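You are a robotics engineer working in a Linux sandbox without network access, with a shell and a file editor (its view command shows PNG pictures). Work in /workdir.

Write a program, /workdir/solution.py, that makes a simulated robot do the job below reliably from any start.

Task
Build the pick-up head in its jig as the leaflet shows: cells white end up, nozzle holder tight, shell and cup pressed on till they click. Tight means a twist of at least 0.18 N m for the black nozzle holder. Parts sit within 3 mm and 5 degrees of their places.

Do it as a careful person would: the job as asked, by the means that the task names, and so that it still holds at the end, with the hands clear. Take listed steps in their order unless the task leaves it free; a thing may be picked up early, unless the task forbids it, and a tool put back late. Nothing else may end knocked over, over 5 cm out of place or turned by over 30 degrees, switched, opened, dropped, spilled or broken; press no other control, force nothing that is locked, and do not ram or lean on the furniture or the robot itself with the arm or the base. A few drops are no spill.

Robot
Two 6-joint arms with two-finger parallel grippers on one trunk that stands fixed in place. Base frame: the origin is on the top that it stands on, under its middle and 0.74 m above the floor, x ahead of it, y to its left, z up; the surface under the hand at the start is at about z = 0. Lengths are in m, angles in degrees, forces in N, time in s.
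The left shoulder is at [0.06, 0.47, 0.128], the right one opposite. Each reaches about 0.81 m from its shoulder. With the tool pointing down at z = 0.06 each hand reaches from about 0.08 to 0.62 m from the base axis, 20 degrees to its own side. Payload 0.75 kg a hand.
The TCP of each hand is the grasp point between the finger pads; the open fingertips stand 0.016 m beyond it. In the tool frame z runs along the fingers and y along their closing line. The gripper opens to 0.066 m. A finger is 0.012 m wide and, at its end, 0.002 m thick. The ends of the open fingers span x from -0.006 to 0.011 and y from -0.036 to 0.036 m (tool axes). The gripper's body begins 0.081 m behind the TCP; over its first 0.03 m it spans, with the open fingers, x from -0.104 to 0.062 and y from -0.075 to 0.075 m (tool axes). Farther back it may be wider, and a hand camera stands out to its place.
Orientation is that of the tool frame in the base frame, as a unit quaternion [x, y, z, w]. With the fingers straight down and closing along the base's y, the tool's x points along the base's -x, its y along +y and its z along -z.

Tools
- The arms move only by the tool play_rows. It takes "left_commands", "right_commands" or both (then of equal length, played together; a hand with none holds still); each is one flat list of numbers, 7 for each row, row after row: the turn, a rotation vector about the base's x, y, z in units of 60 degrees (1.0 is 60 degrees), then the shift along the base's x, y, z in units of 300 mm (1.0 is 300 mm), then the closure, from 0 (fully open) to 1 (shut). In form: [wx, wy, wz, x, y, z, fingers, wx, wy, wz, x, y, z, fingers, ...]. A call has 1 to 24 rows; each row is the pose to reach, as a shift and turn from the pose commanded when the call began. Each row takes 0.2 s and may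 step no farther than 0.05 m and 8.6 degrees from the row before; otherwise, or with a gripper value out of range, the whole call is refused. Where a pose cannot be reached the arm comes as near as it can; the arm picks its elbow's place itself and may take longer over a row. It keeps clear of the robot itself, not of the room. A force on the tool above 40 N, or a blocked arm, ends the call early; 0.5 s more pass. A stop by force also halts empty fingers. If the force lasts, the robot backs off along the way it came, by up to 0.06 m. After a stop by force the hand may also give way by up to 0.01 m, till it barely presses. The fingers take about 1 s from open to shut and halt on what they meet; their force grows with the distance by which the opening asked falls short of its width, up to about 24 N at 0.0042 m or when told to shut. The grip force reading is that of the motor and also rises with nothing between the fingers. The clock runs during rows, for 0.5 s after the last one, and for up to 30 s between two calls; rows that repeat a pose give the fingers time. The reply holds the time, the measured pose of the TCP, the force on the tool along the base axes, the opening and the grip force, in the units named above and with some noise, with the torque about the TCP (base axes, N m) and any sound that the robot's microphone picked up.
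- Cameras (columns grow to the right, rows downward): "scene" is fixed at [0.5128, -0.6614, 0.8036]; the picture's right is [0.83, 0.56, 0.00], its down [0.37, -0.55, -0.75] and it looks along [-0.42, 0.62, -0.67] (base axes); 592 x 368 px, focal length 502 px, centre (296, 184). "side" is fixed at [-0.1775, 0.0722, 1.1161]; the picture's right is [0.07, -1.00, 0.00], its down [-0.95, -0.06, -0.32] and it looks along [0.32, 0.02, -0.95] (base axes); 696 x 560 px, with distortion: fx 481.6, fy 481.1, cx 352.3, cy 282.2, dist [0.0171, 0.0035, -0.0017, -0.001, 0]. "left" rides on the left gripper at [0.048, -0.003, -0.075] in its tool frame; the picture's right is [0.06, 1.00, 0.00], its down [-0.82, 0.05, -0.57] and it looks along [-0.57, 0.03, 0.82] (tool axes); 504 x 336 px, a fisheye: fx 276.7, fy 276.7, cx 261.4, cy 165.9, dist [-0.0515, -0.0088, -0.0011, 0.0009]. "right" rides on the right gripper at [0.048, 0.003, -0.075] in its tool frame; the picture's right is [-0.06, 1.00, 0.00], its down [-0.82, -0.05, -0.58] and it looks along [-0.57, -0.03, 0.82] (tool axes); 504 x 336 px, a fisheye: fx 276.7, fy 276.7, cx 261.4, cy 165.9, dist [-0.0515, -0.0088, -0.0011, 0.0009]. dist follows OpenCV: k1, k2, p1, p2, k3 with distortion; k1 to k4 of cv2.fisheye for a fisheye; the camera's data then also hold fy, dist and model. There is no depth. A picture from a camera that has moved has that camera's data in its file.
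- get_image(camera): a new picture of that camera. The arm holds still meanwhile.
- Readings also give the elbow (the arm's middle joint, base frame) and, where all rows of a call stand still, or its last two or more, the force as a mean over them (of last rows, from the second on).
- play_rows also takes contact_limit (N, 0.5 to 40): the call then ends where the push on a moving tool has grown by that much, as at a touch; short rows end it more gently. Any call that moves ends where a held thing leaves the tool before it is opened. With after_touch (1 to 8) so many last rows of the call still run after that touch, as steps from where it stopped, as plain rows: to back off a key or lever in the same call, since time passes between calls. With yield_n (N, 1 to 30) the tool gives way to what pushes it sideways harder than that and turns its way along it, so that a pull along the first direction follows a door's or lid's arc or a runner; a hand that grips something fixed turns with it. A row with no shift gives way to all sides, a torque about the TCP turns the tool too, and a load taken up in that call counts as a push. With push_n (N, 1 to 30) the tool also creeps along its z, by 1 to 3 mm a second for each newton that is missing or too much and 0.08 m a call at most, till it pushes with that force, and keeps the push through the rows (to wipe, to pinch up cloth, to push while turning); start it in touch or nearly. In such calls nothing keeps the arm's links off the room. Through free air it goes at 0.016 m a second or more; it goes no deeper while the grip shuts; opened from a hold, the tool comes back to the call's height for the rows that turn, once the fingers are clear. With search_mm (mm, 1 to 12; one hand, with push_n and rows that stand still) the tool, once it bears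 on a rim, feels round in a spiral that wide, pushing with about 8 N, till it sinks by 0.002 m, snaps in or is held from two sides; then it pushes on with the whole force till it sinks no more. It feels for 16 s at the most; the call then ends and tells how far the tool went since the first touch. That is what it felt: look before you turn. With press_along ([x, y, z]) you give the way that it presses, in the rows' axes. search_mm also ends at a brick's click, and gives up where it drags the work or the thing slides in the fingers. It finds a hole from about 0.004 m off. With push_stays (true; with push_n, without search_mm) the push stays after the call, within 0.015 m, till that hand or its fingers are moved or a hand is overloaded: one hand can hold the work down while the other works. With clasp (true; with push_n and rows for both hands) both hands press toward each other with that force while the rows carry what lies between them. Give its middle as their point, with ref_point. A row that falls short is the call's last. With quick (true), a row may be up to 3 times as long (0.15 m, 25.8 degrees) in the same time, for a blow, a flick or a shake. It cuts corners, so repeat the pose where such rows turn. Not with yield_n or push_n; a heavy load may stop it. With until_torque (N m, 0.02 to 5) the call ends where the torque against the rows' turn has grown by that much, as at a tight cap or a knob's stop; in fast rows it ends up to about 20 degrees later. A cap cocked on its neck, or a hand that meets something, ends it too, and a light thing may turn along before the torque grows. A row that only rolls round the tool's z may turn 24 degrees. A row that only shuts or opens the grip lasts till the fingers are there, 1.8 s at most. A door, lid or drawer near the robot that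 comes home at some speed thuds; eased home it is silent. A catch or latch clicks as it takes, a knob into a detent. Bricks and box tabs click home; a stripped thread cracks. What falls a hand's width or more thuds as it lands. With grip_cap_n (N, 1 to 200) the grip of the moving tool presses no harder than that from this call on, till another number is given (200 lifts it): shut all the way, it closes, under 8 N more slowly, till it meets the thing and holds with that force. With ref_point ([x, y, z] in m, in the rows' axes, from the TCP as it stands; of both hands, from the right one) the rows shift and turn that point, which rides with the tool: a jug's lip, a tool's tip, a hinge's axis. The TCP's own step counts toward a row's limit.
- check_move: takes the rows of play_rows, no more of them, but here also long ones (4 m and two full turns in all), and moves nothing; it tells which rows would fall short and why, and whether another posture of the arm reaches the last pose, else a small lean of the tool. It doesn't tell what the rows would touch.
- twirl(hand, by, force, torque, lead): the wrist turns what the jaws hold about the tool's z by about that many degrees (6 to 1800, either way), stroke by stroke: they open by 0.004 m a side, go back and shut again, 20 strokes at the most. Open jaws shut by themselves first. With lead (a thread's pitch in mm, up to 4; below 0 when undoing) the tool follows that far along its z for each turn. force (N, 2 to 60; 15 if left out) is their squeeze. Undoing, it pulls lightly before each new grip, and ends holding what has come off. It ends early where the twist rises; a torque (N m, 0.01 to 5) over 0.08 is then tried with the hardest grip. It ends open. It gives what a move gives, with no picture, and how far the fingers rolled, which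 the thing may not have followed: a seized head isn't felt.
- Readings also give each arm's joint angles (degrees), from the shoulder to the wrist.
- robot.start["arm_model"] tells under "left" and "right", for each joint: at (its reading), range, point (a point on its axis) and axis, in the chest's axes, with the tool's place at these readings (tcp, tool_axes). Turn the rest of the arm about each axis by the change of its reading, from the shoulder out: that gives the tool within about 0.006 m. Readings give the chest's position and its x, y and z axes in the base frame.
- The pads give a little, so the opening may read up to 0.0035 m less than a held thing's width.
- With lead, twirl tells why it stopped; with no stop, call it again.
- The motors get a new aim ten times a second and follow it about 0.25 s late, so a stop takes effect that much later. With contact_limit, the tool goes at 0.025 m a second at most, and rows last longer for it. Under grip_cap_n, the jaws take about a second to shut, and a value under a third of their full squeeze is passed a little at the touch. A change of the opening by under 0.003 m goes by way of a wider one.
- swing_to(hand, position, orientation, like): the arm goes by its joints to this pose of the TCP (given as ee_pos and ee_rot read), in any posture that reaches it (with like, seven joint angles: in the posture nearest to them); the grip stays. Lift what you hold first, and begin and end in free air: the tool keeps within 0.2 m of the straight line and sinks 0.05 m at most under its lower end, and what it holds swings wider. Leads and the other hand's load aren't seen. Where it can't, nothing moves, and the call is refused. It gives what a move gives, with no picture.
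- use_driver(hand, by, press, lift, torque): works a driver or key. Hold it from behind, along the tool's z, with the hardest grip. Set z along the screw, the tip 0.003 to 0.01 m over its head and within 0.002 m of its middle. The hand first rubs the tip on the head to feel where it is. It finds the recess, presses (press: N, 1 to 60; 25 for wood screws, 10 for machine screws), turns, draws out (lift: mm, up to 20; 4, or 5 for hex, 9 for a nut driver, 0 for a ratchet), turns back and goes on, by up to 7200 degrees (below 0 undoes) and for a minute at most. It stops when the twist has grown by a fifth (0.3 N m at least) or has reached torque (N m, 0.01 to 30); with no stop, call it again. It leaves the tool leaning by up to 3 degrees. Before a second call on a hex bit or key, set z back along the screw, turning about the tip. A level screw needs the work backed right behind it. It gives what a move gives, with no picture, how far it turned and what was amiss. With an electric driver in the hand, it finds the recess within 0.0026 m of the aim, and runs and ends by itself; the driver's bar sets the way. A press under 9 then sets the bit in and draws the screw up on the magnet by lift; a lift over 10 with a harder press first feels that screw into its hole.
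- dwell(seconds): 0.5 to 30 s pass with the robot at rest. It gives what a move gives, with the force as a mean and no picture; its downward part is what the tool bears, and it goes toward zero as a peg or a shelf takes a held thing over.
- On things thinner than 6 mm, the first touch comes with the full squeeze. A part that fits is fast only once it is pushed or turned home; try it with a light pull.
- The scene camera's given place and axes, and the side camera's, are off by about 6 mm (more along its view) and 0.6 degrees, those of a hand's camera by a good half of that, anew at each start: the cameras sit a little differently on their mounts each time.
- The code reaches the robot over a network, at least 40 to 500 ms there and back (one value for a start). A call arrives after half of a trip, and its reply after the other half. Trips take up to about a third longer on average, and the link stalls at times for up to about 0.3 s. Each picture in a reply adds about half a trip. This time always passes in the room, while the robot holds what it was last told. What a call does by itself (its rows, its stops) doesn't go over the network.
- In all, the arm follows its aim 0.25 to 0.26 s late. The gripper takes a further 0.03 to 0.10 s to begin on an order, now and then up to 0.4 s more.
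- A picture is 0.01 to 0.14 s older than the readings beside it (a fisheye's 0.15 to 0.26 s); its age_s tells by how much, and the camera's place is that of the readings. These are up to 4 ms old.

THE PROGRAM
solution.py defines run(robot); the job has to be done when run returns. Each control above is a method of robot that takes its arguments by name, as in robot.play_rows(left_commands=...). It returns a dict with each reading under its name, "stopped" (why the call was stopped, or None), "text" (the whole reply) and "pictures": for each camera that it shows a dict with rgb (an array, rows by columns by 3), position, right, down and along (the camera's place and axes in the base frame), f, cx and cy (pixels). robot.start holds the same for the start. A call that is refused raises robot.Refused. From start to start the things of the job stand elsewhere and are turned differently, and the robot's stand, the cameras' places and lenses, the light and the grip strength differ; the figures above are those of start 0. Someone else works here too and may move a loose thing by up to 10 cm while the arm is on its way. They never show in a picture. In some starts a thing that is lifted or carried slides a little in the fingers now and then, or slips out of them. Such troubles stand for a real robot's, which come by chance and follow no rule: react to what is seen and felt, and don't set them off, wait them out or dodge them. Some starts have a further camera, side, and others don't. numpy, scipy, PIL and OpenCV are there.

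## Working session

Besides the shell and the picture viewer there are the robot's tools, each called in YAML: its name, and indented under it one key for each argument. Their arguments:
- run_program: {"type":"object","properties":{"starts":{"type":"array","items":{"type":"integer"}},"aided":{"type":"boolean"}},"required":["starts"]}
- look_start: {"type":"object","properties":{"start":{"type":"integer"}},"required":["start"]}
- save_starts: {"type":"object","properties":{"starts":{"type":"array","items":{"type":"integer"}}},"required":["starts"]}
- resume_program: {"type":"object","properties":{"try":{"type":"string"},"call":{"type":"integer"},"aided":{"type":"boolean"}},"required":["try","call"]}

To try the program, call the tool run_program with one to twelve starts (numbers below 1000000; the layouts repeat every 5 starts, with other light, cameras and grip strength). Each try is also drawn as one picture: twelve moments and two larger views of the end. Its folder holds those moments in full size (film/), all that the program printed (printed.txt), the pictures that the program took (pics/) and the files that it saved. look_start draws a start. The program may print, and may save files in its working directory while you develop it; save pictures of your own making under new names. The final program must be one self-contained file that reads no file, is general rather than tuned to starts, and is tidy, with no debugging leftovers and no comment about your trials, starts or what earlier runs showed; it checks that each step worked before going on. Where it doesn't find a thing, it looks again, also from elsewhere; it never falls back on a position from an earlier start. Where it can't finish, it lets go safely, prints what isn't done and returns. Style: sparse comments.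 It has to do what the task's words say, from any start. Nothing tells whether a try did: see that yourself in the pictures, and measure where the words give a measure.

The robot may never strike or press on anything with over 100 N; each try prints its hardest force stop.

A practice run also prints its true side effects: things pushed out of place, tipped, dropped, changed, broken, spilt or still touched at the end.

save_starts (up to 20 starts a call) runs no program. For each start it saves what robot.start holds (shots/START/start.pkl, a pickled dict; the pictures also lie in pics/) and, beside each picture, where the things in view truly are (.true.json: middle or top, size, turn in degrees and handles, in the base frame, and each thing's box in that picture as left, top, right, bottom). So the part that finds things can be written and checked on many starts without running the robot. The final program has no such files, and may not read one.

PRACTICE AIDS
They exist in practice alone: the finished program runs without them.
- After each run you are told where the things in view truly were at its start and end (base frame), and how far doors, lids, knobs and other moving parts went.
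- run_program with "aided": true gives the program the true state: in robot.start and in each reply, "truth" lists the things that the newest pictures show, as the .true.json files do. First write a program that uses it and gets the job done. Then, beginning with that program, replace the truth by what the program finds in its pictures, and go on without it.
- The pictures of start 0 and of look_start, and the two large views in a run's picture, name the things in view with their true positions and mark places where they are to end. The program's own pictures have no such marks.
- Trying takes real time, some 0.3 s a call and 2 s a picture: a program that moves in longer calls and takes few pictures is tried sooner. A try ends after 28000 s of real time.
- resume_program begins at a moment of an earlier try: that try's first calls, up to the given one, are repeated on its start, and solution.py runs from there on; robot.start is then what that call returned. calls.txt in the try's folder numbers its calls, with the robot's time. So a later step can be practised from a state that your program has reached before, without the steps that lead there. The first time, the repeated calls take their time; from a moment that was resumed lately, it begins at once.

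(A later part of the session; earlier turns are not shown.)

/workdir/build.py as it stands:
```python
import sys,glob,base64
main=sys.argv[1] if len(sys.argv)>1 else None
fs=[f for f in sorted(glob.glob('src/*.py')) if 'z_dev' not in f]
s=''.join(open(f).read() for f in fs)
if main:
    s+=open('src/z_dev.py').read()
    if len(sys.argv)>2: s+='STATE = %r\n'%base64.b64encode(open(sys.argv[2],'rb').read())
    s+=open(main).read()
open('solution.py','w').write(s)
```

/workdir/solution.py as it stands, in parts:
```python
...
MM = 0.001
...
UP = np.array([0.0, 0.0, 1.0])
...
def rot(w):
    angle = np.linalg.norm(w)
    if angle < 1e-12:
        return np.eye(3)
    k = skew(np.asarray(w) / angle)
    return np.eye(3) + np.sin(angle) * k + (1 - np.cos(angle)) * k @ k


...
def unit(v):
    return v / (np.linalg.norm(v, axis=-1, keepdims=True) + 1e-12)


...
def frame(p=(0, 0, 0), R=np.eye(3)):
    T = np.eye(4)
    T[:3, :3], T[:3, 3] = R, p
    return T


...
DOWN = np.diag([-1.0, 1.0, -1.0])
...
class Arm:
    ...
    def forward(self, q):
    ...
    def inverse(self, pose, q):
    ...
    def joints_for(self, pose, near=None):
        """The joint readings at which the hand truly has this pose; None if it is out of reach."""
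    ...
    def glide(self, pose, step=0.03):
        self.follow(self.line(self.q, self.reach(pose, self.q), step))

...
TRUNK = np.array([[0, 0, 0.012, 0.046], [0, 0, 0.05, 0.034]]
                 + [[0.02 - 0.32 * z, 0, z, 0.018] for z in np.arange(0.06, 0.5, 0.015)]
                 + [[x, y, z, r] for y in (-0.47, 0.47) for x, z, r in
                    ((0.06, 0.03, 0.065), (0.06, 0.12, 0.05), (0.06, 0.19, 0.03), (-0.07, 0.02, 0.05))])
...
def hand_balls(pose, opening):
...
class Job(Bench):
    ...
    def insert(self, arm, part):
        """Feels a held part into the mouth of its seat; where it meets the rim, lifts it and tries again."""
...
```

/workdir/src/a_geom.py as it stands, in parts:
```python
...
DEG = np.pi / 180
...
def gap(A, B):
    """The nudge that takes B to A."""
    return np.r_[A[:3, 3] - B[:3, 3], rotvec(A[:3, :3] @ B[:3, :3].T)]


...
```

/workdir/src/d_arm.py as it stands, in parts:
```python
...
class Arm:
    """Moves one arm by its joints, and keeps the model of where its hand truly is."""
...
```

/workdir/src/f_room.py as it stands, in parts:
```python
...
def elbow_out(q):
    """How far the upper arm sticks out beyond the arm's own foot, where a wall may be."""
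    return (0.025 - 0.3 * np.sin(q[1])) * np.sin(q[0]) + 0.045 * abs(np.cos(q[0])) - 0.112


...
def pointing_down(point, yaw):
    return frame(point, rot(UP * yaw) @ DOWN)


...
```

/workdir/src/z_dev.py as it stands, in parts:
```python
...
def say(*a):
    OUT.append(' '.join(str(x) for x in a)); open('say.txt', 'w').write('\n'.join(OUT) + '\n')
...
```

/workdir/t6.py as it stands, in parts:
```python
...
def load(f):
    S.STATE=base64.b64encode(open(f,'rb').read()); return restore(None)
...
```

View /workdir/runs/035_start4/film.png

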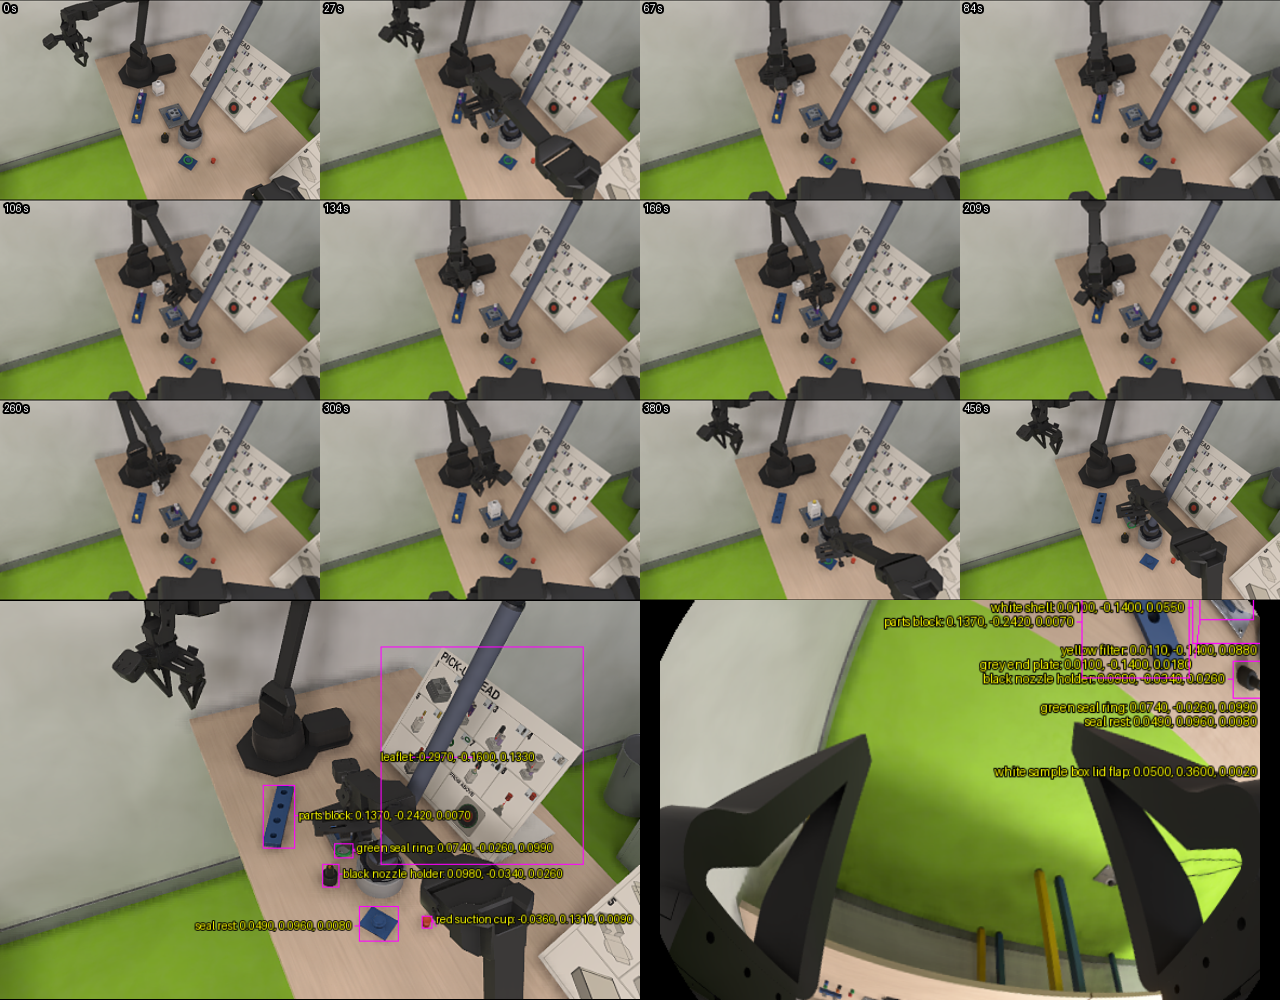

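```bash
cd /workdir && cat > x_probe.py <<'E'
def run(robot):
    arm = Arm(robot, 'left')
    def rows(poses): return np.ravel([np.r_[d[3:] / (60 * DEG), d[:3] / 0.3, 0.5] for d in (gap(T, arm.aim) for T in poses)]).tolist()
    def probe(poses):
        t = time.time()
        try: r = robot.check_move(left_commands=rows(poses)); say(r['text'][:900], [k for k in r if k != 'text'], r['stopped'])
        except robot.Refused as e: say('refused', e)
        say(time.time() - t)
    P = lambda x, y, z, a=-90: pointing_down([x, y, z], a * DEG)
    probe([P(.2, .2, .2)])
    probe([P(.02, 0, .1)])
    probe([P(.2, .2, .2), P(.02, 0, .1), P(.2, .2, .2), P(.06, .4, .05), P(.2, .2, .2)])
    probe([P(.01, .15, .1), P(.01, -.14, .1)])
    probe([P(.01, -.14, .1)])
    probe([P(.2, .2, .2), P(.2, -.14, .1), P(.01, -.14, .1)])
E
python3 build.py x_probe.py
```

```text
(no output)
```

run_program:
  starts: [4]

```text
start 4: the program ran to its end; ended at 1 s after 7 calls; force stops 0; side effects: none; picture: runs/036_start4/film.png
truly, at the start (base frame, m): purple cell middle [0.104, -0.301, 0.029], turned -119.0 degrees; purple cell middle [0.126, -0.261, 0.029], turned -119.0 degrees; small air pump middle [0.148, -0.222, 0.03], turned -119.0 degrees; yellow filter middle [0.17, -0.183, 0.016], turned -119.0 degrees; green seal ring middle [0.055, 0.095, 0.015], turned -58.0 degrees; white shell middle [0.018, -0.308, 0.035], turned 97.0 degrees; black nozzle holder middle [0.098, -0.034, 0.026], turned -129.0 degrees; red suction cup middle [-0.036, 0.131, 0.009], turned -98.0 degrees; parts block middle [0.137, -0.242, 0.007], turned 61.0 degrees; white sample box left lid wing middle [0.152, 0.449, 0.002], turned to 0.0 degrees (shut 90.0, open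 0.0); white sample box left back ear middle [0.162, 0.55, 0.002], turned to 0.0 degrees (shut 90.0, open 0.0); white sample box left side middle [0.162, 0.652, 0.002], turned to 0.0 degrees (shut 90.0, open 0.0); white sample box lid middle [0.05, 0.452, 0.002], turned to -0.0 degrees (shut 90.0, open 0.0); white sample box lid flap middle [0.05, 0.36, 0.002], turned to 0.0 degrees (shut 90.0, open 0.0); white sample box left front ear middle [0.162, 0.754, 0.002], turned to -0.0 degrees (shut 90.0, open 0.0)
truly, at the end (base frame, m): purple cell middle [0.104, -0.301, 0.029], turned -119.0 degrees; purple cell middle [0.126, -0.261, 0.029], turned -119.0 degrees; small air pump middle [0.148, -0.222, 0.03], turned -119.0 degrees; yellow filter middle [0.17, -0.183, 0.016], turned -119.0 degrees; green seal ring middle [0.055, 0.095, 0.015], turned -58.0 degrees; white shell middle [0.018, -0.308, 0.035], turned 97.0 degrees; black nozzle holder middle [0.098, -0.034, 0.026], turned -129.0 degrees; red suction cup middle [-0.036, 0.131, 0.009], turned -98.0 degrees; parts block middle [0.137, -0.242, 0.007], turned 61.0 degrees; white sample box left lid wing middle [0.152, 0.449, 0.002], turned to 0.0 degrees (shut 90.0, open 0.0); white sample box left back ear middle [0.162, 0.55, 0.002], turned to 0.0 degrees (shut 90.0, open 0.0); white sample box left side middle [0.162, 0.652, 0.002], turned to 0.0 degrees (shut 90.0, open 0.0); white sample box lid middle [0.05, 0.452, 0.002], turned to -0.0 degrees (shut 90.0, open 0.0); white sample box lid flap middle [0.05, 0.36, 0.002], turned to 0.0 degrees (shut 90.0, open 0.0); white sample box left front ear middle [0.162, 0.754, 0.002], turned to -0.0 degrees (shut 90.0, open 0.0)
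truly, parts that move: white sample box left lid wing turns from 90 (shut) to 0 (open) degrees: 0 at the start, 0 to 0 on the way, 0 at the end; white sample box left back ear turns from 90 (shut) to 0 (open) degrees: 0 at the start, 0 to 0 on the way, 0 at the end; white sample box left side turns from 90 (shut) to 0 (open) degrees: 0 at the start, 0 to 0 on the way, 0 at the end; white sample box lid turns from 90 (shut) to 0 (open) degrees: -0 at the start, -0 to -0 on the way, -0 at the end; white sample box lid flap turns from 90 (shut) to 0 (open) degrees: 0 at the start, 0 to 0 on the way, 0 at the end; white sample box left front ear turns from 90 (shut) to 0 (open) degrees: -0 at the start, -0 to -0 on the way, -0 at the end
```

```bash
cd /workdir && cat runs/036_start4/say.txt; cat runs/036_start4/calls.txt
```

```text
every row is in reach ['stopped', 'every row is in reach', 'pictures'] None
0.07761502265930176
left hand would fall short: row 1 (row 1: the arm would meet the robot's body; short by 0.058 m and 9.0 degrees; no clear posture reaches the last pose from here) ['stopped', 'left hand would fall short', 'pictures'] None
0.17260169982910156
left hand would fall short: row 2, 3, 4, 5 (row 2: the arm would meet the robot's body; short by 0.052 m and 0.0 degrees; another posture of the arm reaches the last pose) ['stopped', 'left hand would fall short', 'pictures'] None
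0.2730579376220703
left hand would fall short: row 2 (row 2: the arm would meet the robot's body; short by 0.191 m and 0.0 degrees; no clear posture reaches the last pose from here; it does with the tool turned by [-30.0, 0.0, 0.0] degrees about the base axes) ['stopped', 'left hand would fall short', 'pictures'] None
0.21498513221740723
left hand would fall short: row 1 (row 1: the arm is stretched; short by 0.039 m and 5.0 degrees; no clear posture reaches the last pose from here; it does with the tool turned by [-30.0, 0.0, 0.0] degrees about the base axes) ['stopped', 'left hand would fall short', 'pictures'] None
0.12895941734313965
left hand would fall short: row 2, 3 (row 2: the arm is stretched; short by 0.054 m and 0.0 degrees; no clear posture reaches the last pose from here; it does with the tool turned by [-30.0, 0.0, 0.0] degrees about the base axes) ['stopped', 'left hand would fall short', 'pictures'] None
0.16808271408081055
1 0.9 s swing_to
2 0.9 s check_move
3 1.0 s check_move
4 1.1 s check_move
5 1.1 s check_move
6 1.2 s check_move
7 1.2 s check_move
```

```bash
cd /workdir && cat > x_probe.py <<'E'
def run(robot):
    rng = np.random.default_rng(int(abs(robot.start['left_ee_pos'][0]) * 1e5 + abs(robot.start['right_ee_pos'][1]) * 1e7))
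    arms = [Arm(robot, 'left'), Arm(robot, 'right')]; out = []; t0 = time.time()
    for a in arms: a.glide(pointing_down([0.28, 0.38 * a.side, 0.28], -30 * a.side * DEG))
    while len(out) < 700:
        arm = arms[rng.integers(2)]; kind = rng.integers(2); m = np.array([1, arm.side, 1])
        if kind == 0:
            az = rng.uniform(-150, -30) * DEG; d = np.array([np.cos(az), np.sin(az), 0]); z = rng.uniform(0.02, 0.14)
            b = np.array([0.06, 0.47, z]) + d * rng.uniform(0.05, 0.12); a = b + d * 0.16 + UP * rng.uniform(0, 0.1)
        else:
            az = rng.uniform(-70, 150) * DEG; d = np.array([np.cos(az), np.sin(az), 0]); z = rng.uniform(0.02, 0.22)
            b = np.array([-0.02 + rng.normal() * .02, rng.uniform(-0.12, 0.04), z]); a = np.array([0, 0, z + rng.uniform(0, .05)]) + d * 0.19
        a, b = a * m, b * m
        axis = unit(np.cross(UP, (a + b) / 2 - arm.shoulder))
        R = rot(-axis * rng.uniform(-10, 45) * DEG * -1) @ rot(np.cross(axis, UP) * rng.normal() * 10 * DEG) @ rot(UP * rng.uniform(-np.pi, np.pi)) @ DOWN
        A, B = frame(a, R), frame(b, R)
        if abs(arm.forward(arm.q)[0][2, 3] - 0.28) > 0.05: raise Exception
        qa = arm.joints_for(A)
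        if qa is None or abs(qa[5]) > 150 * DEG: continue
        poses = [arm.forward(arm.q + (qa - arm.q) * t)[0] for t in (.33, .66, 1)] + [B]
        c = rng.choice([0, 0.6])
        try: text = robot.check_move(**{arm.name + '_commands': np.ravel([np.r_[d[3:] / (60 * DEG), d[:3] / 0.3, c] for d in (gap(T, arm.aim) for T in poses)]).tolist()})['text']
        except robot.Refused as e: text = 'refused ' + str(e)
        out.append((arm.name, kind, qa, A, B, c, text))
        if len(out) % 50 == 0: pickle.dump((robot.start, out), open('probes.pkl', 'wb'))
E
python3 build.py x_probe.py; python3 - <<'E'
import sys; sys.path.insert(0,'/workdir')
from solution import *
# sign check of the lean: positive should tip the fingers away from the shoulder
sh=np.array([.06,.47,.1]); p=np.array([.06,.3,.1]); ax=unit(np.cross(UP,p-sh)); print(rot(ax*.5)@DOWN[:,2], rot(-ax*.5)@DOWN[:,2])
E
```

```text
[ 0.    0.48 -0.88] [ 0.   -0.48 -0.88]
```

```bash
cd /workdir && sed -i 's/rot(-axis \* rng.uniform(-10, 45) \* DEG \* -1)/rot(axis * (rng.uniform(-45, 15) if kind else rng.uniform(-5, 45)) * DEG)/' x_probe.py && python3 build.py x_probe.py; grep -c "if kind else" solution.py
```

```text
1
```

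run_program:
  starts: [4,2,0]

```text
start 4: the program ran to its end; ended at 47 s after 704 calls; force stops 0; side effects: none; picture: runs/037_start4/film.png
truly, at the start (base frame, m): purple cell middle [0.104, -0.301, 0.029], turned -119.0 degrees; purple cell middle [0.126, -0.261, 0.029], turned -119.0 degrees; small air pump middle [0.148, -0.222, 0.03], turned -119.0 degrees; yellow filter middle [0.17, -0.183, 0.016], turned -119.0 degrees; green seal ring middle [0.055, 0.095, 0.015], turned -58.0 degrees; white shell middle [0.018, -0.308, 0.035], turned 97.0 degrees; black nozzle holder middle [0.098, -0.034, 0.026], turned -129.0 degrees; red suction cup middle [-0.036, 0.131, 0.009], turned -98.0 degrees; parts block middle [0.137, -0.242, 0.007], turned 61.0 degrees; white sample box left lid wing middle [0.152, 0.449, 0.002], turned to 0.0 degrees (shut 90.0, open 0.0); white sample box left back ear middle [0.162, 0.55, 0.002], turned to 0.0 degrees (shut 90.0, open 0.0); white sample box left side middle [0.162, 0.652, 0.002], turned to 0.0 degrees (shut 90.0, open 0.0); white sample box lid middle [0.05, 0.452, 0.002], turned to -0.0 degrees (shut 90.0, open 0.0); white sample box lid flap middle [0.05, 0.36, 0.002], turned to 0.0 degrees (shut 90.0, open 0.0); white sample box left front ear middle [0.162, 0.754, 0.002], turned to -0.0 degrees (shut 90.0, open 0.0)
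truly, at the end (base frame, m): purple cell middle [0.104, -0.301, 0.029], turned -119.0 degrees; purple cell middle [0.126, -0.261, 0.029], turned -119.0 degrees; small air pump middle [0.148, -0.222, 0.03], turned -119.0 degrees; yellow filter middle [0.17, -0.183, 0.016], turned -119.0 degrees; green seal ring middle [0.055, 0.095, 0.015], turned -58.0 degrees; white shell middle [0.018, -0.308, 0.035], turned 97.0 degrees; black nozzle holder middle [0.098, -0.034, 0.026], turned -129.0 degrees; red suction cup middle [-0.036, 0.131, 0.009], turned -98.0 degrees; white sample box left lid wing middle [0.152, 0.449, 0.002], turned to 0.0 degrees (shut 90.0, open 0.0); parts block middle [0.137, -0.242, 0.007], turned 61.0 degrees; white sample box left back ear middle [0.162, 0.55, 0.002], turned to 0.0 degrees (shut 90.0, open 0.0); white sample box lid flap middle [0.05, 0.36, 0.002], turned to 0.0 degrees (shut 90.0, open 0.0); white sample box lid middle [0.05, 0.452, 0.002], turned to -0.0 degrees (shut 90.0, open 0.0); white sample box left side middle [0.162, 0.652, 0.002], turned to 0.0 degrees (shut 90.0, open 0.0); white sample box right lid wing middle [-0.051, 0.449, 0.002], turned to 0.0 degrees (shut 90.0, open 0.0); grey end plate middle [0.01, -0.14, 0.018], turned 90.0 degrees
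truly, parts that move: white sample box left lid wing turns from 90 (shut) to 0 (open) degrees: 0 at the start, 0 to 0 on the way, 0 at the end; white sample box left back ear turns from 90 (shut) to 0 (open) degrees: 0 at the start, 0 to 0 on the way, 0 at the end; white sample box left side turns from 90 (shut) to 0 (open) degrees: 0 at the start, 0 to 0 on the way, 0 at the end; white sample box lid turns from 90 (shut) to 0 (open) degrees: -0 at the start, -0 to -0 on the way, -0 at the end; white sample box lid flap turns from 90 (shut) to 0 (open) degrees: 0 at the start, 0 to 0 on the way, 0 at the end; white sample box left front ear turns from 90 (shut) to 0 (open) degrees: -0 at the start, -0 to -0 on the way, -0 at the end; white sample box right lid wing turns from 90 (shut) to 0 (open) degrees: 0 at the start, 0 to 0 on the way, 0 at the end

start 2: the program ran to its end; ended at 62 s after 704 calls; force stops 0; side effects: none; picture: runs/037_start2/film.png
truly, at the start (base frame, m): purple cell middle [0.003, 0.338, 0.029], turned 93.0 degrees; purple cell middle [0.005, 0.293, 0.029], turned 93.0 degrees; small air pump middle [0.007, 0.248, 0.03], turned 93.0 degrees; yellow filter middle [0.009, 0.203, 0.016], turned 93.0 degrees; green seal ring middle [0.033, -0.097, 0.015], turned 63.0 degrees; white shell middle [0.104, 0.336, 0.035], turned -98.0 degrees; black nozzle holder middle [0.173, 0.001, 0.026], turned 103.0 degrees; red suction cup middle [0.131, -0.231, 0.009], turned 115.0 degrees; leaflet middle [0.439, -0.53, 0.133], turned -90.0 degrees; white sample box right lid wing middle [0.201, -0.499, 0.002], turned to 0.0 degrees (shut 90.0, open 0.0); white sample box right back ear middle [0.212, -0.6, 0.002],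 turned to 0.0 degrees (shut 90.0, open 0.0); white sample box right side middle [0.212, -0.702, 0.002], turned to -0.0 degrees (shut 90.0, open 0.0); white sample box lid middle [0.1, -0.502, 0.002], turned to -0.0 degrees (shut 90.0, open 0.0); white sample box lid flap middle [0.1, -0.41, 0.002], turned to 0.0 degrees (shut 90.0, open 0.0); white sample box back wall middle [0.1, -0.599, 0.002], turned to -0.0 degrees (shut 90.0, open 0.0); white sample box middle [0.1, -0.702, 0.002], turned 0.0 degrees
truly, at the end (base frame, m): purple cell middle [0.003, 0.338, 0.029], turned 93.0 degrees; purple cell middle [0.005, 0.293, 0.029], turned 93.0 degrees; small air pump middle [0.007, 0.248, 0.03], turned 93.0 degrees; yellow filter middle [0.009, 0.203, 0.016], turned 93.0 degrees; green seal ring middle [0.033, -0.097, 0.015], turned 63.0 degrees; white shell middle [0.104, 0.336, 0.035], turned -98.0 degrees; black nozzle holder middle [0.173, 0.001, 0.026], turned 103.0 degrees; red suction cup middle [0.131, -0.231, 0.009], turned 115.0 degrees; leaflet middle [0.439, -0.53, 0.133], turned -90.0 degrees; white sample box right lid wing middle [0.201, -0.499, 0.002], turned to 0.0 degrees (shut 90.0, open 0.0); white sample box lid flap middle [0.1, -0.41, 0.002], turned to 0.0 degrees (shut 90.0, open 0.0); leaflet middle [0.369, 0.106, 0.133], turned -92.0 degrees; white sample box lid middle [0.1, -0.502, 0.002], turned to -0.0 degrees (shut 90.0, open 0.0); white sample box right back ear middle [0.212, -0.6, 0.002], turned to 0.0 degrees (shut 90.0, open 0.0); parts block middle [0.006, 0.271, 0.007], turned -87.0 degrees; white sample box back wall middle [0.1, -0.599, 0.002], turned to -0.0 degrees (shut 90.0, open 0.0)
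truly, parts that move: white sample box right lid wing turns from 90 (shut) to 0 (open) degrees: 0 at the start, 0 to 0 on the way, 0 at the end; white sample box right back ear turns from 90 (shut) to 0 (open) degrees: 0 at the start, 0 to 0 on the way, 0 at the end; white sample box right side turns from 90 (shut) to 0 (open) degrees: -0 at the start, -0 to -0 on the way, -0 at the end; white sample box lid turns from 90 (shut) to 0 (open) degrees: -0 at the start, -0 to -0 on the way, -0 at the end; white sample box lid flap turns from 90 (shut) to 0 (open) degrees: 0 at the start, 0 to 0 on the way, 0 at the end; white sample box back wall turns from 90 (shut) to 0 (open) degrees: -0 at the start, -0 to -0 on the way, -0 at the end

start 0: the program ran to its end; ended at 138 s after 704 calls; force stops 0; side effects: none; picture: runs/037_start0/film.png
truly, at the start (base frame, m): purple cell middle [0.015, 0.256, 0.029], turned 103.0 degrees; purple cell middle [0.026, 0.212, 0.029], turned 103.0 degrees; small air pump middle [0.036, 0.168, 0.03], turned 103.0 degrees; yellow filter middle [0.046, 0.124, 0.016], turned 103.0 degrees; green seal ring middle [0.171, -0.023, 0.015], turned 82.0 degrees; white shell middle [0.164, 0.212, 0.035], turned -95.0 degrees; black nozzle holder middle [0.117, -0.131, 0.026], turned 128.0 degrees; red suction cup middle [0.211, -0.146, 0.009], turned 115.0 degrees; leaflet middle [0.439, -0.53, 0.133], turned -90.0 degrees; white sample box right lid wing middle [0.201, -0.499, 0.002], turned to 0.0 degrees (shut 90.0, open 0.0); white sample box right back ear middle [0.212, -0.6, 0.002], turned to 0.0 degrees (shut 90.0, open 0.0); white sample box right side middle [0.212, -0.702, 0.002], turned to -0.0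 degrees (shut 90.0, open 0.0); white sample box lid middle [0.1, -0.502, 0.002], turned to -0.0 degrees (shut 90.0, open 0.0); white sample box lid flap middle [0.1, -0.41, 0.002], turned to 0.0 degrees (shut 90.0, open 0.0); white sample box back wall middle [0.1, -0.599, 0.002], turned to -0.0 degrees (shut 90.0, open 0.0); grey end plate middle [0.14, 0.09, 0.018], turned -90.0 degrees
truly, at the end (base frame, m): purple cell middle [0.015, 0.256, 0.029], turned 103.0 degrees; purple cell middle [0.026, 0.212, 0.029], turned 103.0 degrees; small air pump middle [0.036, 0.168, 0.03], turned 103.0 degrees; yellow filter middle [0.046, 0.124, 0.016], turned 103.0 degrees; green seal ring middle [0.171, -0.023, 0.015], turned 82.0 degrees; white shell middle [0.164, 0.212, 0.035], turned -95.0 degrees; black nozzle holder middle [0.117, -0.131, 0.026], turned 128.0 degrees; red suction cup middle [0.211, -0.146, 0.009], turned 115.0 degrees; leaflet middle [0.439, -0.53, 0.133], turned -90.0 degrees; white sample box right lid wing middle [0.201, -0.499, 0.002], turned to 0.0 degrees (shut 90.0, open 0.0); white sample box lid flap middle [0.1, -0.41, 0.002], turned to 0.0 degrees (shut 90.0, open 0.0); white sample box lid middle [0.1, -0.502, 0.002], turned to -0.0 degrees (shut 90.0, open 0.0); white sample box right back ear middle [0.212, -0.6, 0.002], turned to 0.0 degrees (shut 90.0, open 0.0); white sample box back wall middle [0.1, -0.599, 0.002], turned to -0.0 degrees (shut 90.0, open 0.0); parts block middle [0.031, 0.19, 0.007], turned -77.0 degrees; leaflet middle [0.425, -0.046, 0.133], turned -83.0 degrees
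truly, parts that move: white sample box right lid wing turns from 90 (shut) to 0 (open) degrees: 0 at the start, 0 to 0 on the way, 0 at the end; white sample box right back ear turns from 90 (shut) to 0 (open) degrees: 0 at the start, 0 to 0 on the way, 0 at the end; white sample box right side turns from 90 (shut) to 0 (open) degrees: -0 at the start, -0 to -0 on the way, -0 at the end; white sample box lid turns from 90 (shut) to 0 (open) degrees: -0 at the start, -0 to -0 on the way, -0 at the end; white sample box lid flap turns from 90 (shut) to 0 (open) degrees: 0 at the start, 0 to 0 on the way, 0 at the end; white sample box back wall turns from 90 (shut) to 0 (open) degrees: -0 at the start, -0 to -0 on the way, -0 at the end
```

```bash
cd /workdir; cat > t13.py <<'E'
import pickle,re,collections,numpy as np
from solution import *
class R:
    def __init__(s,st): s.start=st
    def swing_to(s,**k): return s.start
D=[];cnt=collections.Counter()
for s in (4,2,0):
    start,out=pickle.load(open(f'runs/037_start{s}/probes.pkl','rb'))
    arms={n:Arm(R(start),n) for n in ('left','right')}
    for name,kind,qa,A,B,c,text in out:
        m=re.search(r'\(row (\d): ([^;]*); short by ([\d.]+) m',text); arm=arms[name]
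        cnt[(kind,m and (m[1],m[2]))]+=1
        if m and m[1]=='4' and 'body' in m[2]:
            d=B[:3,3]-A[:3,3]; T=frame(B[:3,3]-unit(d)*float(m[3]),B[:3,:3]); q=qa
            for t in (.3,.6,1): q,ok=arm.inverse(frame(A[:3,3]+t*(T-A)[:3,3],B[:3,:3]),q)
            if ok: D.append((name,kind,c,q,T,1,unit(d)))
        elif not m and 'every' in text:
            q=qa
            for t in (.3,.6,1): q,ok=arm.inverse(frame(A[:3,3]+t*(B-A)[:3,3],B[:3,:3]),q)
            if ok: D.append((name,kind,c,q,B,0,None))
for k,v in sorted(cnt.items(),key=str): print(k,v)
pickle.dump(D,open('bound.pkl','wb'))
print(arms['left'].points, arms['left'].tool, arms['left'].home/DEG)
for kind in (0,1):
  for name in ('left','right'):
    cl=[]
    for n,k,c,q,T,b,d in D:
        if k==kind and b and n==name:
            X,r=hand_balls(T,0.066*(1-c)); cl.append((np.linalg.norm(X[:,None]-TRUNK[:,:3],axis=-1)-TRUNK[:,3]-r[:,None]).min())
    print(kind,name,len(cl),np.percentile(cl,[0,5,25,50,75,95,100])/MM)
E
python3 t13.py
```

```text
(np.int64(0), ('3', 'joint 6 at its end (1 is at the shoulder)')) 129
(np.int64(0), ('4', "the arm would meet the robot's body")) 786
(np.int64(0), None) 165
(np.int64(1), ('3', "the arm would meet the robot's body")) 24
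(np.int64(1), ('3', 'joint 6 at its end (1 is at the shoulder)')) 94
(np.int64(1), ('4', "the arm can't take that pose from this posture")) 1
(np.int64(1), ('4', "the arm would meet the robot's body")) 853
(np.int64(1), ('4', 'joint 2 at its end (1 is at the shoulder)')) 1
(np.int64(1), ('4', 'joint 5 at its end (1 is at the shoulder)')) 2
(np.int64(1), ('4', 'joint 6 at its end (1 is at the shoulder)')) 4
(np.int64(1), ('4', 'the arm is stretched')) 15
(np.int64(1), None) 26
[[0.06 0.47 0.08]
 [0.06 0.47 0.13]
 [0.03 0.48 0.43]
 [0.22 0.41 0.45]
 [0.31 0.38 0.46]
 [0.31 0.38 0.35]] [[-1.    0.   -0.01  0.31]
 [ 0.    1.    0.    0.38]
 [ 0.01  0.   -1.    0.26]
 [ 0.    0.    0.    1.  ]] [ 19.47 -16.7  101.76   0.06  95.71  19.36]
0 left 412 [-16.91   3.34  30.86  48.17  56.73  67.5   75.67]
0 right 374 [-14.74   3.81  29.93  45.    55.21  66.81  73.17]
1 left 434 [-13.23  -0.38   6.35  10.6   15.    23.95  34.07]
1 right 419 [-15.35  -1.06   5.15  10.07  13.96  23.54  61.07]
```

```bash
cd /workdir && cat > t14.py <<'E'
import pickle,numpy as np
from solution import *
from scipy.optimize import least_squares
D=pickle.load(open('bound.pkl','rb'))
side=np.array([1 if d[0]=='left' else -1 for d in D]); kind=np.array([d[1] for d in D]); c=np.array([d[2] for d in D]); Q=np.array([d[3] for d in D]); T=np.array([d[4] for d in D]); B=np.array([d[5] for d in D])==1
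def seg(X,a,b):
    d=b-a; t=(((X-a[:,None])*d[:,None]).sum(-1)/(d*d).sum(-1)[:,None]).clip(0,1)
    return np.linalg.norm(X-a[:,None]-t[...,None]*d[:,None],axis=-1)
N=len(D)
sh=np.c_[np.full(N,60.),470.*side,np.full(N,128.)]
az=-Q[:,0]; rad=np.c_[np.cos(az),np.sin(az),0*az]
up=rad*np.sin(Q[:,1:2])+np.array([0,0,1])*np.cos(Q[:,1:2])
# symmetric balls: x,y,z,r
H0=np.array([[4,20,5,14],[0,25,-25,22],[0,35,-55,25],[0,58,-97,20],[-85,0,-105,26],[-50,0,-100,24],[48,0,-85,15],[0,0,-110,36],[0,0,-160,30],[0,0,-210,30.]])
C0=np.array([[0,12,0,40,46],[4,50,-140,500,18],[60,0,60,128,60],[-70,20,0,20,50.]])
def clear(p,parts=False):
    H=p[:H0.size].reshape(-1,4); C=p[H0.size:H0.size+C0.size].reshape(-1,5); ru,fo=p[-2:]
    P=np.vstack([H[:,:3],H[:,:3]*[1,-1,1]]); r=np.r_[H[:,3],H[:,3]]
    X=np.einsum('nij,kj->nki',T[:,:3,:3],P)+T[:,None,:3,3]*1000
    out=[]
    for i,(x0,z0,x1,z1,R) in enumerate(C):
        y=470.*side*(i>=2); out.append(seg(X,np.c_[np.full(N,x0),y,np.full(N,z0)],np.c_[np.full(N,x1),y,np.full(N,z1)])-R-r)
    out.append(seg(X,sh+fo*rad,sh+fo*rad+300*up)-ru-r)
    out=np.array(out)
    if parts: return out
    return out.min((0,2))
p0=np.r_[H0.ravel(),C0.ravel(),30,0]
def res(p):
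    cl=clear(p); return np.r_[np.where(B,cl,np.minimum(cl,0)),(p-p0)*0.15]
r=least_squares(res,p0,loss='soft_l1',f_scale=3); p=r.x
print(p[:H0.size].reshape(-1,4).round(),p[H0.size:-2].reshape(-1,5).round(),p[-2:].round(),sep='\n')
cl=clear(p)
for k in (0,1):
  for cc in (0,.6): print(k,cc,np.percentile(cl[B&(kind==k)&(c==cc)],[0,1,5,25,50,75,95,99,100]))
o=clear(p,True); w=o.transpose(1,0,2).reshape(N,-1).argmin(1)
import collections; print(sorted(collections.Counter(zip((w//20)[B].tolist(),(w%10)[B].tolist())).items()))
E
python3 t14.py
```

```text
[[   3.   35.    1.   21.]
 [  -4.   28.  -28.   15.]
 [   1.   42.  -51.   38.]
 [  -3.   53.  -91.   37.]
 [ -95.    9. -114.   28.]
 [ -55.  -10. -118.   21.]
 [  56.    7.  -83.   15.]
 [  -0.   -0. -110.   36.]
 [   0.    0. -160.   30.]
 [   6.    6. -217.   36.]]
[[  -8.   14.   -0.   33.   44.]
 [  16.   54. -141.  500.   11.]
 [  80.   -5.   52.    5.  118.]
 [ -95.   59.    2.   39.   61.]]
[26. -6.]
0 0 [-19.79 -16.25 -12.09  -4.32   0.44   6.01  11.85  16.01  19.2 ]
0 0.6 [-26.89 -17.01 -13.29  -5.21  -0.01   5.21  11.05  13.7   17.26]
1 0 [-13.85  -7.21  -4.09  -1.85  -0.12   1.35   4.06  10.62  46.81]
1 0.6 [-12.84  -7.89  -4.17  -1.55   0.04   1.98   6.04   9.7   19.17]
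[((0, 0), 119), ((0, 2), 20), ((0, 4), 1), ((1, 0), 124), ((1, 2), 185), ((1, 3), 137), ((1, 4), 175), ((1, 5), 12), ((1, 6), 75), ((1, 9), 5), ((2, 0), 697), ((2, 2), 6), ((3, 0), 70), ((3, 2), 7), ((4, 0), 6)]
```

```bash
cd /workdir && cat > t15.py <<'E'
import pickle,numpy as np,cv2
from solution import *
D=[d for d in pickle.load(open('bound.pkl','rb')) if d[1]==0]
im=np.full((700,1500,3),255,np.uint8)
for n,k,c,q,T,b,d in D:
    s=1 if n=='left' else -1; p=T[:3,3]*[1,s,1]*1000; r=np.hypot(p[0]-60,p[1]-470)
    col=tuple(int(x) for x in cv2.applyColorMap(np.uint8([[np.clip(p[2]/200*255,0,255)]]),cv2.COLORMAP_JET)[0,0])
    f=-1 if b else 1
    cv2.circle(im,(int(400+(p[0]-60)*2.3),int(50+(470-p[1])*3)),3,col,f)
    az=np.arctan2(p[1]-470,p[0]-60)/DEG
    col=tuple(int(x) for x in cv2.applyColorMap(np.uint8([[np.clip((az+150)/120*255,0,255)]]),cv2.COLORMAP_JET)[0,0])
    cv2.circle(im,(int(850+r*3),int(680-p[2]*3)),3,col,f)
for v in range(0,220,20):
    cv2.putText(im,str(v),(850+v*3,695),0,.4,0); cv2.putText(im,str(v),(820,680-v*3),0,.4,0); cv2.putText(im,str(v),(5,50+v*3),0,.4,0)
for v in range(-160,161,40): cv2.putText(im,str(v),(int(400+v*2.3),20),0,.4,0)
cv2.imwrite('v/b.png',im)
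E
python3 t15.py
```

```text
(no output)
```

View /workdir/v/b.png

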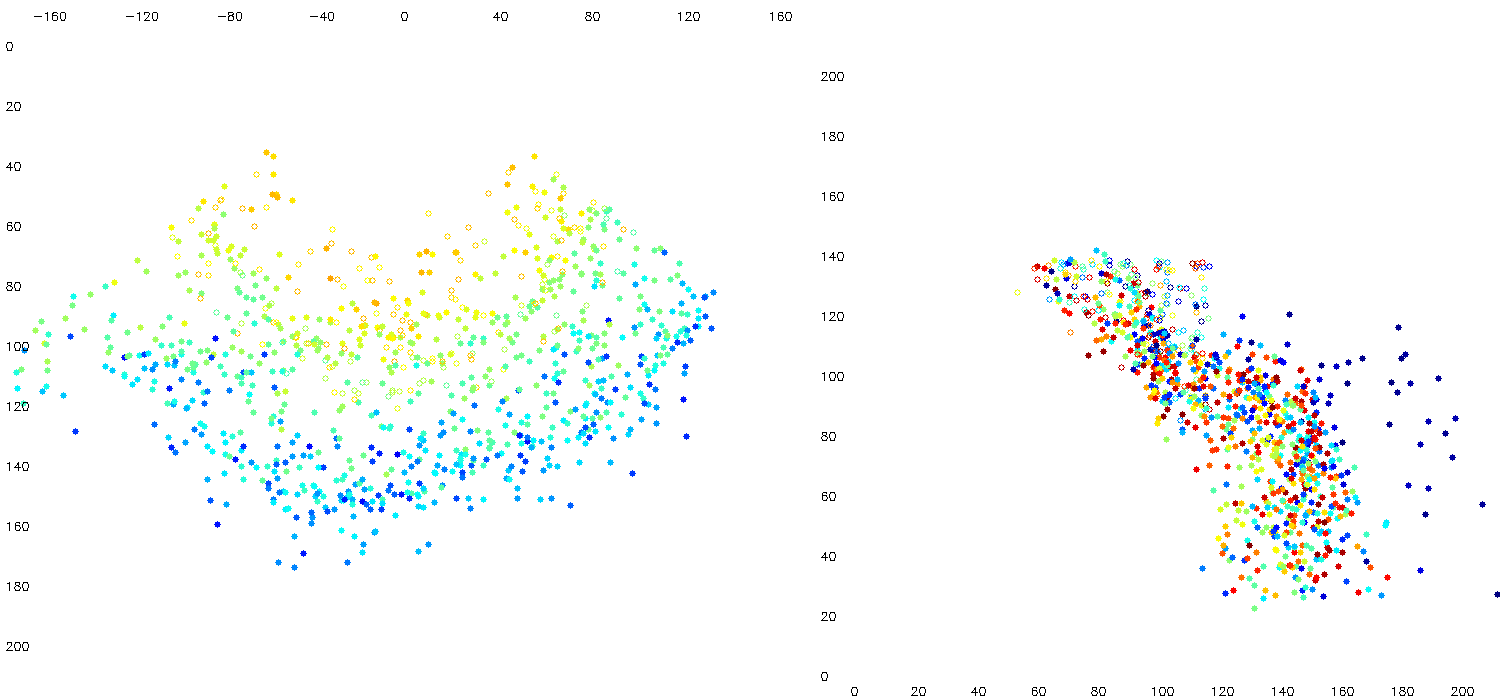

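```bash
cd /workdir && cat > t16.py <<'E'
import pickle,numpy as np
from solution import *
from scipy.optimize import least_squares
D=[d for d in pickle.load(open('bound.pkl','rb')) if d[1]==0]
side=np.array([1 if d[0]=='left' else -1 for d in D]); c=np.array([d[2] for d in D]); Q=np.array([d[3] for d in D]); T=np.array([d[4] for d in D]); B=np.array([d[5] for d in D])==1
N=len(D)
def box(X,p):
    Y=(X-p[:3])@rot(p[3:6]*DEG); e=abs(Y)-p[6:9]
    return np.linalg.norm(e.clip(0),axis=-1)+e.max(-1).clip(None,0)
H0=np.array([[10,35,16,1],[-6,35,16,1],[21,60,-30,1],[-21,60,-30,1],[21,35,-30,1],[-21,35,-30,1.]])
def clear(p,m):
    H=p[:H0.size].reshape(-1,4); bx=p[H0.size:H0.size+18].reshape(2,9); k=p[-1]
    P=np.vstack([H[:,:3],H[:,:3]*[1,-1,1]]); r=np.r_[H[:,3],H[:,3]]
    P=P[None]-np.sign(P*[0,1,0])[None]*(c[m]*k)[:,None,None]
    X=np.einsum('nij,nkj->nki',T[m,:3,:3],P)+T[m,None,:3,3]*1000-np.c_[60+0*side,470*side,0*side][m,None]
    return np.minimum(box(X,bx[0]),box(X,bx[1])).min(1)-p[-2]
for s in (1,-1):
  m=side==s; best=None
  for yaw in (-20,0,20,45):
    p0=np.r_[H0.ravel(),-30,0,30,0,0,yaw,130,100,40, 0,0,80,0,0,0,50,50,40,10,0]
    f=lambda p:(lambda cl:np.r_[np.where(B[m],cl,np.minimum(cl,0)),(p-p0)*0.03])(clear(p,m))
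    r=least_squares(f,p0,loss='soft_l1',f_scale=3)
    if best is None or r.cost<best.cost: best=r
  p=best.x; print(s,best.cost,p[:H0.size].reshape(-1,4)[:,:3].round(),p[H0.size:-2].reshape(2,9).round(),p[-2:].round(),sep='\n')
  cl=clear(p,m); print(np.percentile(cl[B[m]],[0,1,5,25,50,75,95,99,100]))
E
python3 t16.py
```

```text
1
795.2687823536708
[[  6.  36.   5.]
 [ -1.  32.  21.]
 [ 27.  41. -22.]
 [-19.  57. -20.]
 [ 17. -40. -43.]
 [ -5.  45.  -8.]]
[[-30. -22.  91.   7.  -0.  -4. 156. 114.  11.]
 [ -1.  -7.  86.   0.   8.   4.  50.  57.  46.]]
[-8. -4.]
[-4.41 -3.08 -2.59 -1.42 -0.08  1.54  4.22  6.35  8.1 ]
-1
878.9269145186889
[[ 13.  41.  25.]
 [ -0.  28.  33.]
 [-19.  63.  -5.]
 [ 23.  52. -13.]
 [108. 204.   2.]
 [-41.  60. -22.]]
[[-11.  12.  75.  -8.   1. -10. 113.  97.  12.]
 [-25.  51. 100. -21.   1.  -8. 137.  84.   9.]]
[-6. -2.]
[-5.64 -4.94 -2.98 -1.22 -0.03  1.53  4.68  9.62 16.69]
```

```bash
cd /workdir && cat >> t16.py <<'E'
  if s==1: PB=p
class R:
    def __init__(s,st): s.start=st
    def swing_to(s,**k): return s.start
arm=Arm(R(pickle.load(open('runs/037_start2/probes.pkl','rb'))[0]),'left')
for h in (.047,.058):
  rows=[]
  for yaw in range(0,360,15):
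    for lean in range(-45,46,15):
        Tt=frame([.003,.338,h],rot(UP*yaw*DEG)@rot([0,lean*DEG,0])@DOWN)
        q=arm.joints_for(Tt)
        T=Tt[None]; c=np.array([.5]); side=np.array([1])
        rows.append((clear(PB,np.array([True]))[0],yaw,lean,np.nan if q is None else elbow_out(q)/MM))
  rows=np.array(rows); print(h); print(rows[np.argsort(-rows[:,0])][:8].round()); ok=rows[rows[:,3]<0]; print(ok[np.argsort(-ok[:,0])][:8].round())
E
python3 t16.py | tail -34
```

```text
0.047
[[ 13.  90.  15. 103.]
 [ 12.  75.  15. 120.]
 [ 11. 105.  15.  83.]
 [ 11.  90.  30.  55.]
 [  9.  60.   0.  nan]
 [  9.  75.  30. 134.]
 [  8.  90.   0.  71.]
 [  8. 105.   0.  71.]]
[[  6. 180. -45.  -5.]
 [  6.   0. -45. -60.]
 [  6. 345. -45. -52.]
 [  6. 165. -45. -29.]
 [  6.  15. -45. -70.]
 [  6. 330. -45. -48.]
 [  6. 150. -45. -54.]
 [  5.  45. -30. -40.]]
0.058
[[ 13.  90.  45.  nan]
 [ 12.  75.  45.  nan]
 [ 12. 270.  45. -98.]
 [ 11. 105.  45.  nan]
 [ 11. 255.  45. -97.]
 [ 10.  90.  30.  59.]
 [ 10.  60.  45.  nan]
 [ 10. 285.  45. -96.]]
[[ 12. 270.  45. -98.]
 [ 11. 255.  45. -97.]
 [ 10. 285.  45. -96.]
 [ 10. 240.  45. -91.]
 [  9. 300.  45. -86.]
 [  9. 135.  45. -46.]
 [  9. 270.  30. -37.]
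 [  8. 225.  45. -83.]]
```

```bash
cd /workdir && cat > x_probe.py <<'E'
def run(robot):
    arm = Arm(robot, 'left'); out = []
    arm.glide(pointing_down([0.1, 0.25, 0.2], -90 * DEG))
    def probe(A, B, c):
        qa = arm.joints_for(A)
        if qa is None: return None
        poses = [arm.forward(arm.q + (qa - arm.q) * t)[0] for t in (.33, .66, 1)] + [B]
        if np.linalg.norm(qa[5] - arm.q[5]) > 170 * DEG: return None
        text = robot.check_move(left_commands=np.ravel([np.r_[d[3:] / (60 * DEG), d[:3] / 0.3, c] for d in (gap(T, arm.aim) for T in poses)]).tolist())['text']
        m = re.search(r'\(row (\d): ([^;]*); short by ([\d.]+) m', text)
        return 0 if not m else float(m[3]) if m[1] == '4' and 'body' in m[2] else None
    for yaw in range(0, 360, 15):
        for lean in range(-45, 46, 15):
            R = rot(UP * yaw * DEG) @ rot([0, lean * DEG, 0]) @ DOWN
            for z in (0.05, 0.065):
                out.append(('side', yaw, lean, z, 0.5, probe(frame([.003, .25, z], R), frame([.003, .37, z], R), 0.5)))
            out.append(('down', yaw, lean, 0, 0.5, probe(frame([.003, .338, 0.15], R), frame([.003, .338, 0.02], R), 0.5)))
    for c in (0, 0.5, 1):
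        for x in np.arange(-0.12, 0.22, 0.02):
            out.append(('x', x, 0, 0.05, c, probe(pointing_down([x, .25, 0.05], -90 * DEG), pointing_down([x, .37, 0.05], -90 * DEG), c)))
    pickle.dump(out, open('probes.pkl', 'wb'))
E
python3 build.py x_probe.py
```

```text
(no output)
```

run_program:
  starts: [2]

```text
start 2: the program crashed; ended at 4 s after 2 calls; force stops 0; side effects: none; picture: runs/038_start2/film.png
truly, at the start (base frame, m): purple cell middle [0.003, 0.338, 0.029], turned 93.0 degrees; purple cell middle [0.005, 0.293, 0.029], turned 93.0 degrees; small air pump middle [0.007, 0.248, 0.03], turned 93.0 degrees; yellow filter middle [0.009, 0.203, 0.016], turned 93.0 degrees; green seal ring middle [0.033, -0.097, 0.015], turned 63.0 degrees; white shell middle [0.104, 0.336, 0.035], turned -98.0 degrees; black nozzle holder middle [0.173, 0.001, 0.026], turned 103.0 degrees; red suction cup middle [0.131, -0.231, 0.009], turned 115.0 degrees; leaflet middle [0.439, -0.53, 0.133], turned -90.0 degrees; white sample box right lid wing middle [0.201, -0.499, 0.002], turned to 0.0 degrees (shut 90.0, open 0.0); white sample box right back ear middle [0.212, -0.6, 0.002], turned to 0.0 degrees (shut 90.0, open 0.0); white sample box right side middle [0.212, -0.702, 0.002], turned to -0.0 degrees (shut 90.0, open 0.0); white sample box lid middle [0.1, -0.502, 0.002], turned to -0.0 degrees (shut 90.0, open 0.0); white sample box lid flap middle [0.1, -0.41, 0.002], turned to 0.0 degrees (shut 90.0, open 0.0); white sample box back wall middle [0.1, -0.599, 0.002], turned to -0.0 degrees (shut 90.0, open 0.0); white sample box middle [0.1, -0.702, 0.002], turned 0.0 degrees
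truly, at the end (base frame, m): purple cell middle [0.003, 0.338, 0.029], turned 93.0 degrees; purple cell middle [0.005, 0.293, 0.029], turned 93.0 degrees; small air pump middle [0.007, 0.248, 0.03], turned 93.0 degrees; yellow filter middle [0.009, 0.203, 0.016], turned 93.0 degrees; green seal ring middle [0.033, -0.097, 0.015], turned 63.0 degrees; white shell middle [0.104, 0.336, 0.035], turned -98.0 degrees; black nozzle holder middle [0.173, 0.001, 0.026], turned 103.0 degrees; red suction cup middle [0.131, -0.231, 0.009], turned 115.0 degrees; leaflet middle [0.439, -0.53, 0.133], turned -90.0 degrees; white sample box right lid wing middle [0.201, -0.499, 0.002], turned to 0.0 degrees (shut 90.0, open 0.0); parts block middle [0.006, 0.271, 0.007], turned -87.0 degrees; white sample box right back ear middle [0.212, -0.6, 0.002], turned to 0.0 degrees (shut 90.0, open 0.0); grey end plate middle [0.14, 0.09, 0.018], turned -90.0 degrees; leaflet middle [0.369, 0.106, 0.133], turned -92.0 degrees; white sample box right side middle [0.212, -0.702, 0.002], turned to -0.0 degrees (shut 90.0, open 0.0); white sample box lid middle [0.1, -0.502, 0.002], turned to -0.0 degrees (shut 90.0, open 0.0)
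truly, parts that move: white sample box right lid wing turns from 90 (shut) to 0 (open) degrees: 0 at the start, 0 to 0 on the way, 0 at the end; white sample box right back ear turns from 90 (shut) to 0 (open) degrees: 0 at the start, 0 to 0 on the way, 0 at the end; white sample box right side turns from 90 (shut) to 0 (open) degrees: -0 at the start, -0 to -0 on the way, -0 at the end; white sample box lid turns from 90 (shut) to 0 (open) degrees: -0 at the start, -0 to -0 on the way, -0 at the end; white sample box lid flap turns from 90 (shut) to 0 (open) degrees: 0 at the start, 0 to 0 on the way, 0 at the end; white sample box back wall turns from 90 (shut) to 0 (open) degrees: -0 at the start, -0 to -0 on the way, -0 at the end
Traceback (most recent call last):
  File "solution.py", line 1607, in run
    arm.glide(pointing_down([0.1, 0.25, 0.2], -90 * DEG))
    ~~~~~~~~~^^^^^^^^^^^^^^^^^^^^^^^^^^^^^^^^^^^^^^^^^^^^
  File "solution.py", line 509, in glide
    self.follow(self.line(self.q, self.reach(pose, self.q), step))
    ~~~~~~~~~~~^^^^^^^^^^^^^^^^^^^^^^^^^^^^^^^^^^^^^^^^^^^^^^^^^^^
  File "solution.py", line 499, in follow
    raise Trouble(f"the {self.name} arm was {self.reply['stopped']}")
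<run_path>.Trouble: the left arm was stopped in row 11 (left hand): the arm was blocked (upper arm on something outside); the commanded pose is now the measured one
```

```bash
cd /workdir && python3 - <<'E'
import pickle,numpy as np
from solution import *
class R:
    def __init__(s,st): s.start=st
    def swing_to(s,**k): return s.start
arm=Arm(R(pickle.load(open('runs/037_start2/probes.pkl','rb'))[0]),'left')
out=pickle.load(open('runs/038_start2/probes.pkl','rb'))
f=lambda v,o,s:'   .' if v is None else '%4d'%(o+s*v*1000)
print('yaw: max y at z=50 | z=65 | lowest z | elbow; leans -45..45')
for yaw in range(0,360,15):
    g=lambda k,z:[o[5] for o in out if o[0]==k and o[1]==yaw and o[3]==z]
    el=[arm.joints_for(frame([.003,.338,.055],rot(UP*yaw*DEG)@rot([0,l*DEG,0])@DOWN)) for l in range(-45,46,15)]
    print('%3d'%yaw,''.join(f(v,370,-1) for v in g('side',.05)),'|',''.join(f(v,370,-1) for v in g('side',.065)),'|',''.join(f(v,20,1) for v in g('down',0)),'|',''.join('   .' if q is None else '%4d'%(elbow_out(q)/MM) for q in el))
for c in (0,.5,1): print(c,''.join(f(o[5],370,-1) for o in out if o[0]=='x' and o[4]==c))
E
```

```text
Traceback (most recent call last):
  File "<stdin>", line 7, in <module>
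FileNotFoundError: [Errno 2] No such file or directory: 'runs/038_start2/probes.pkl'
```

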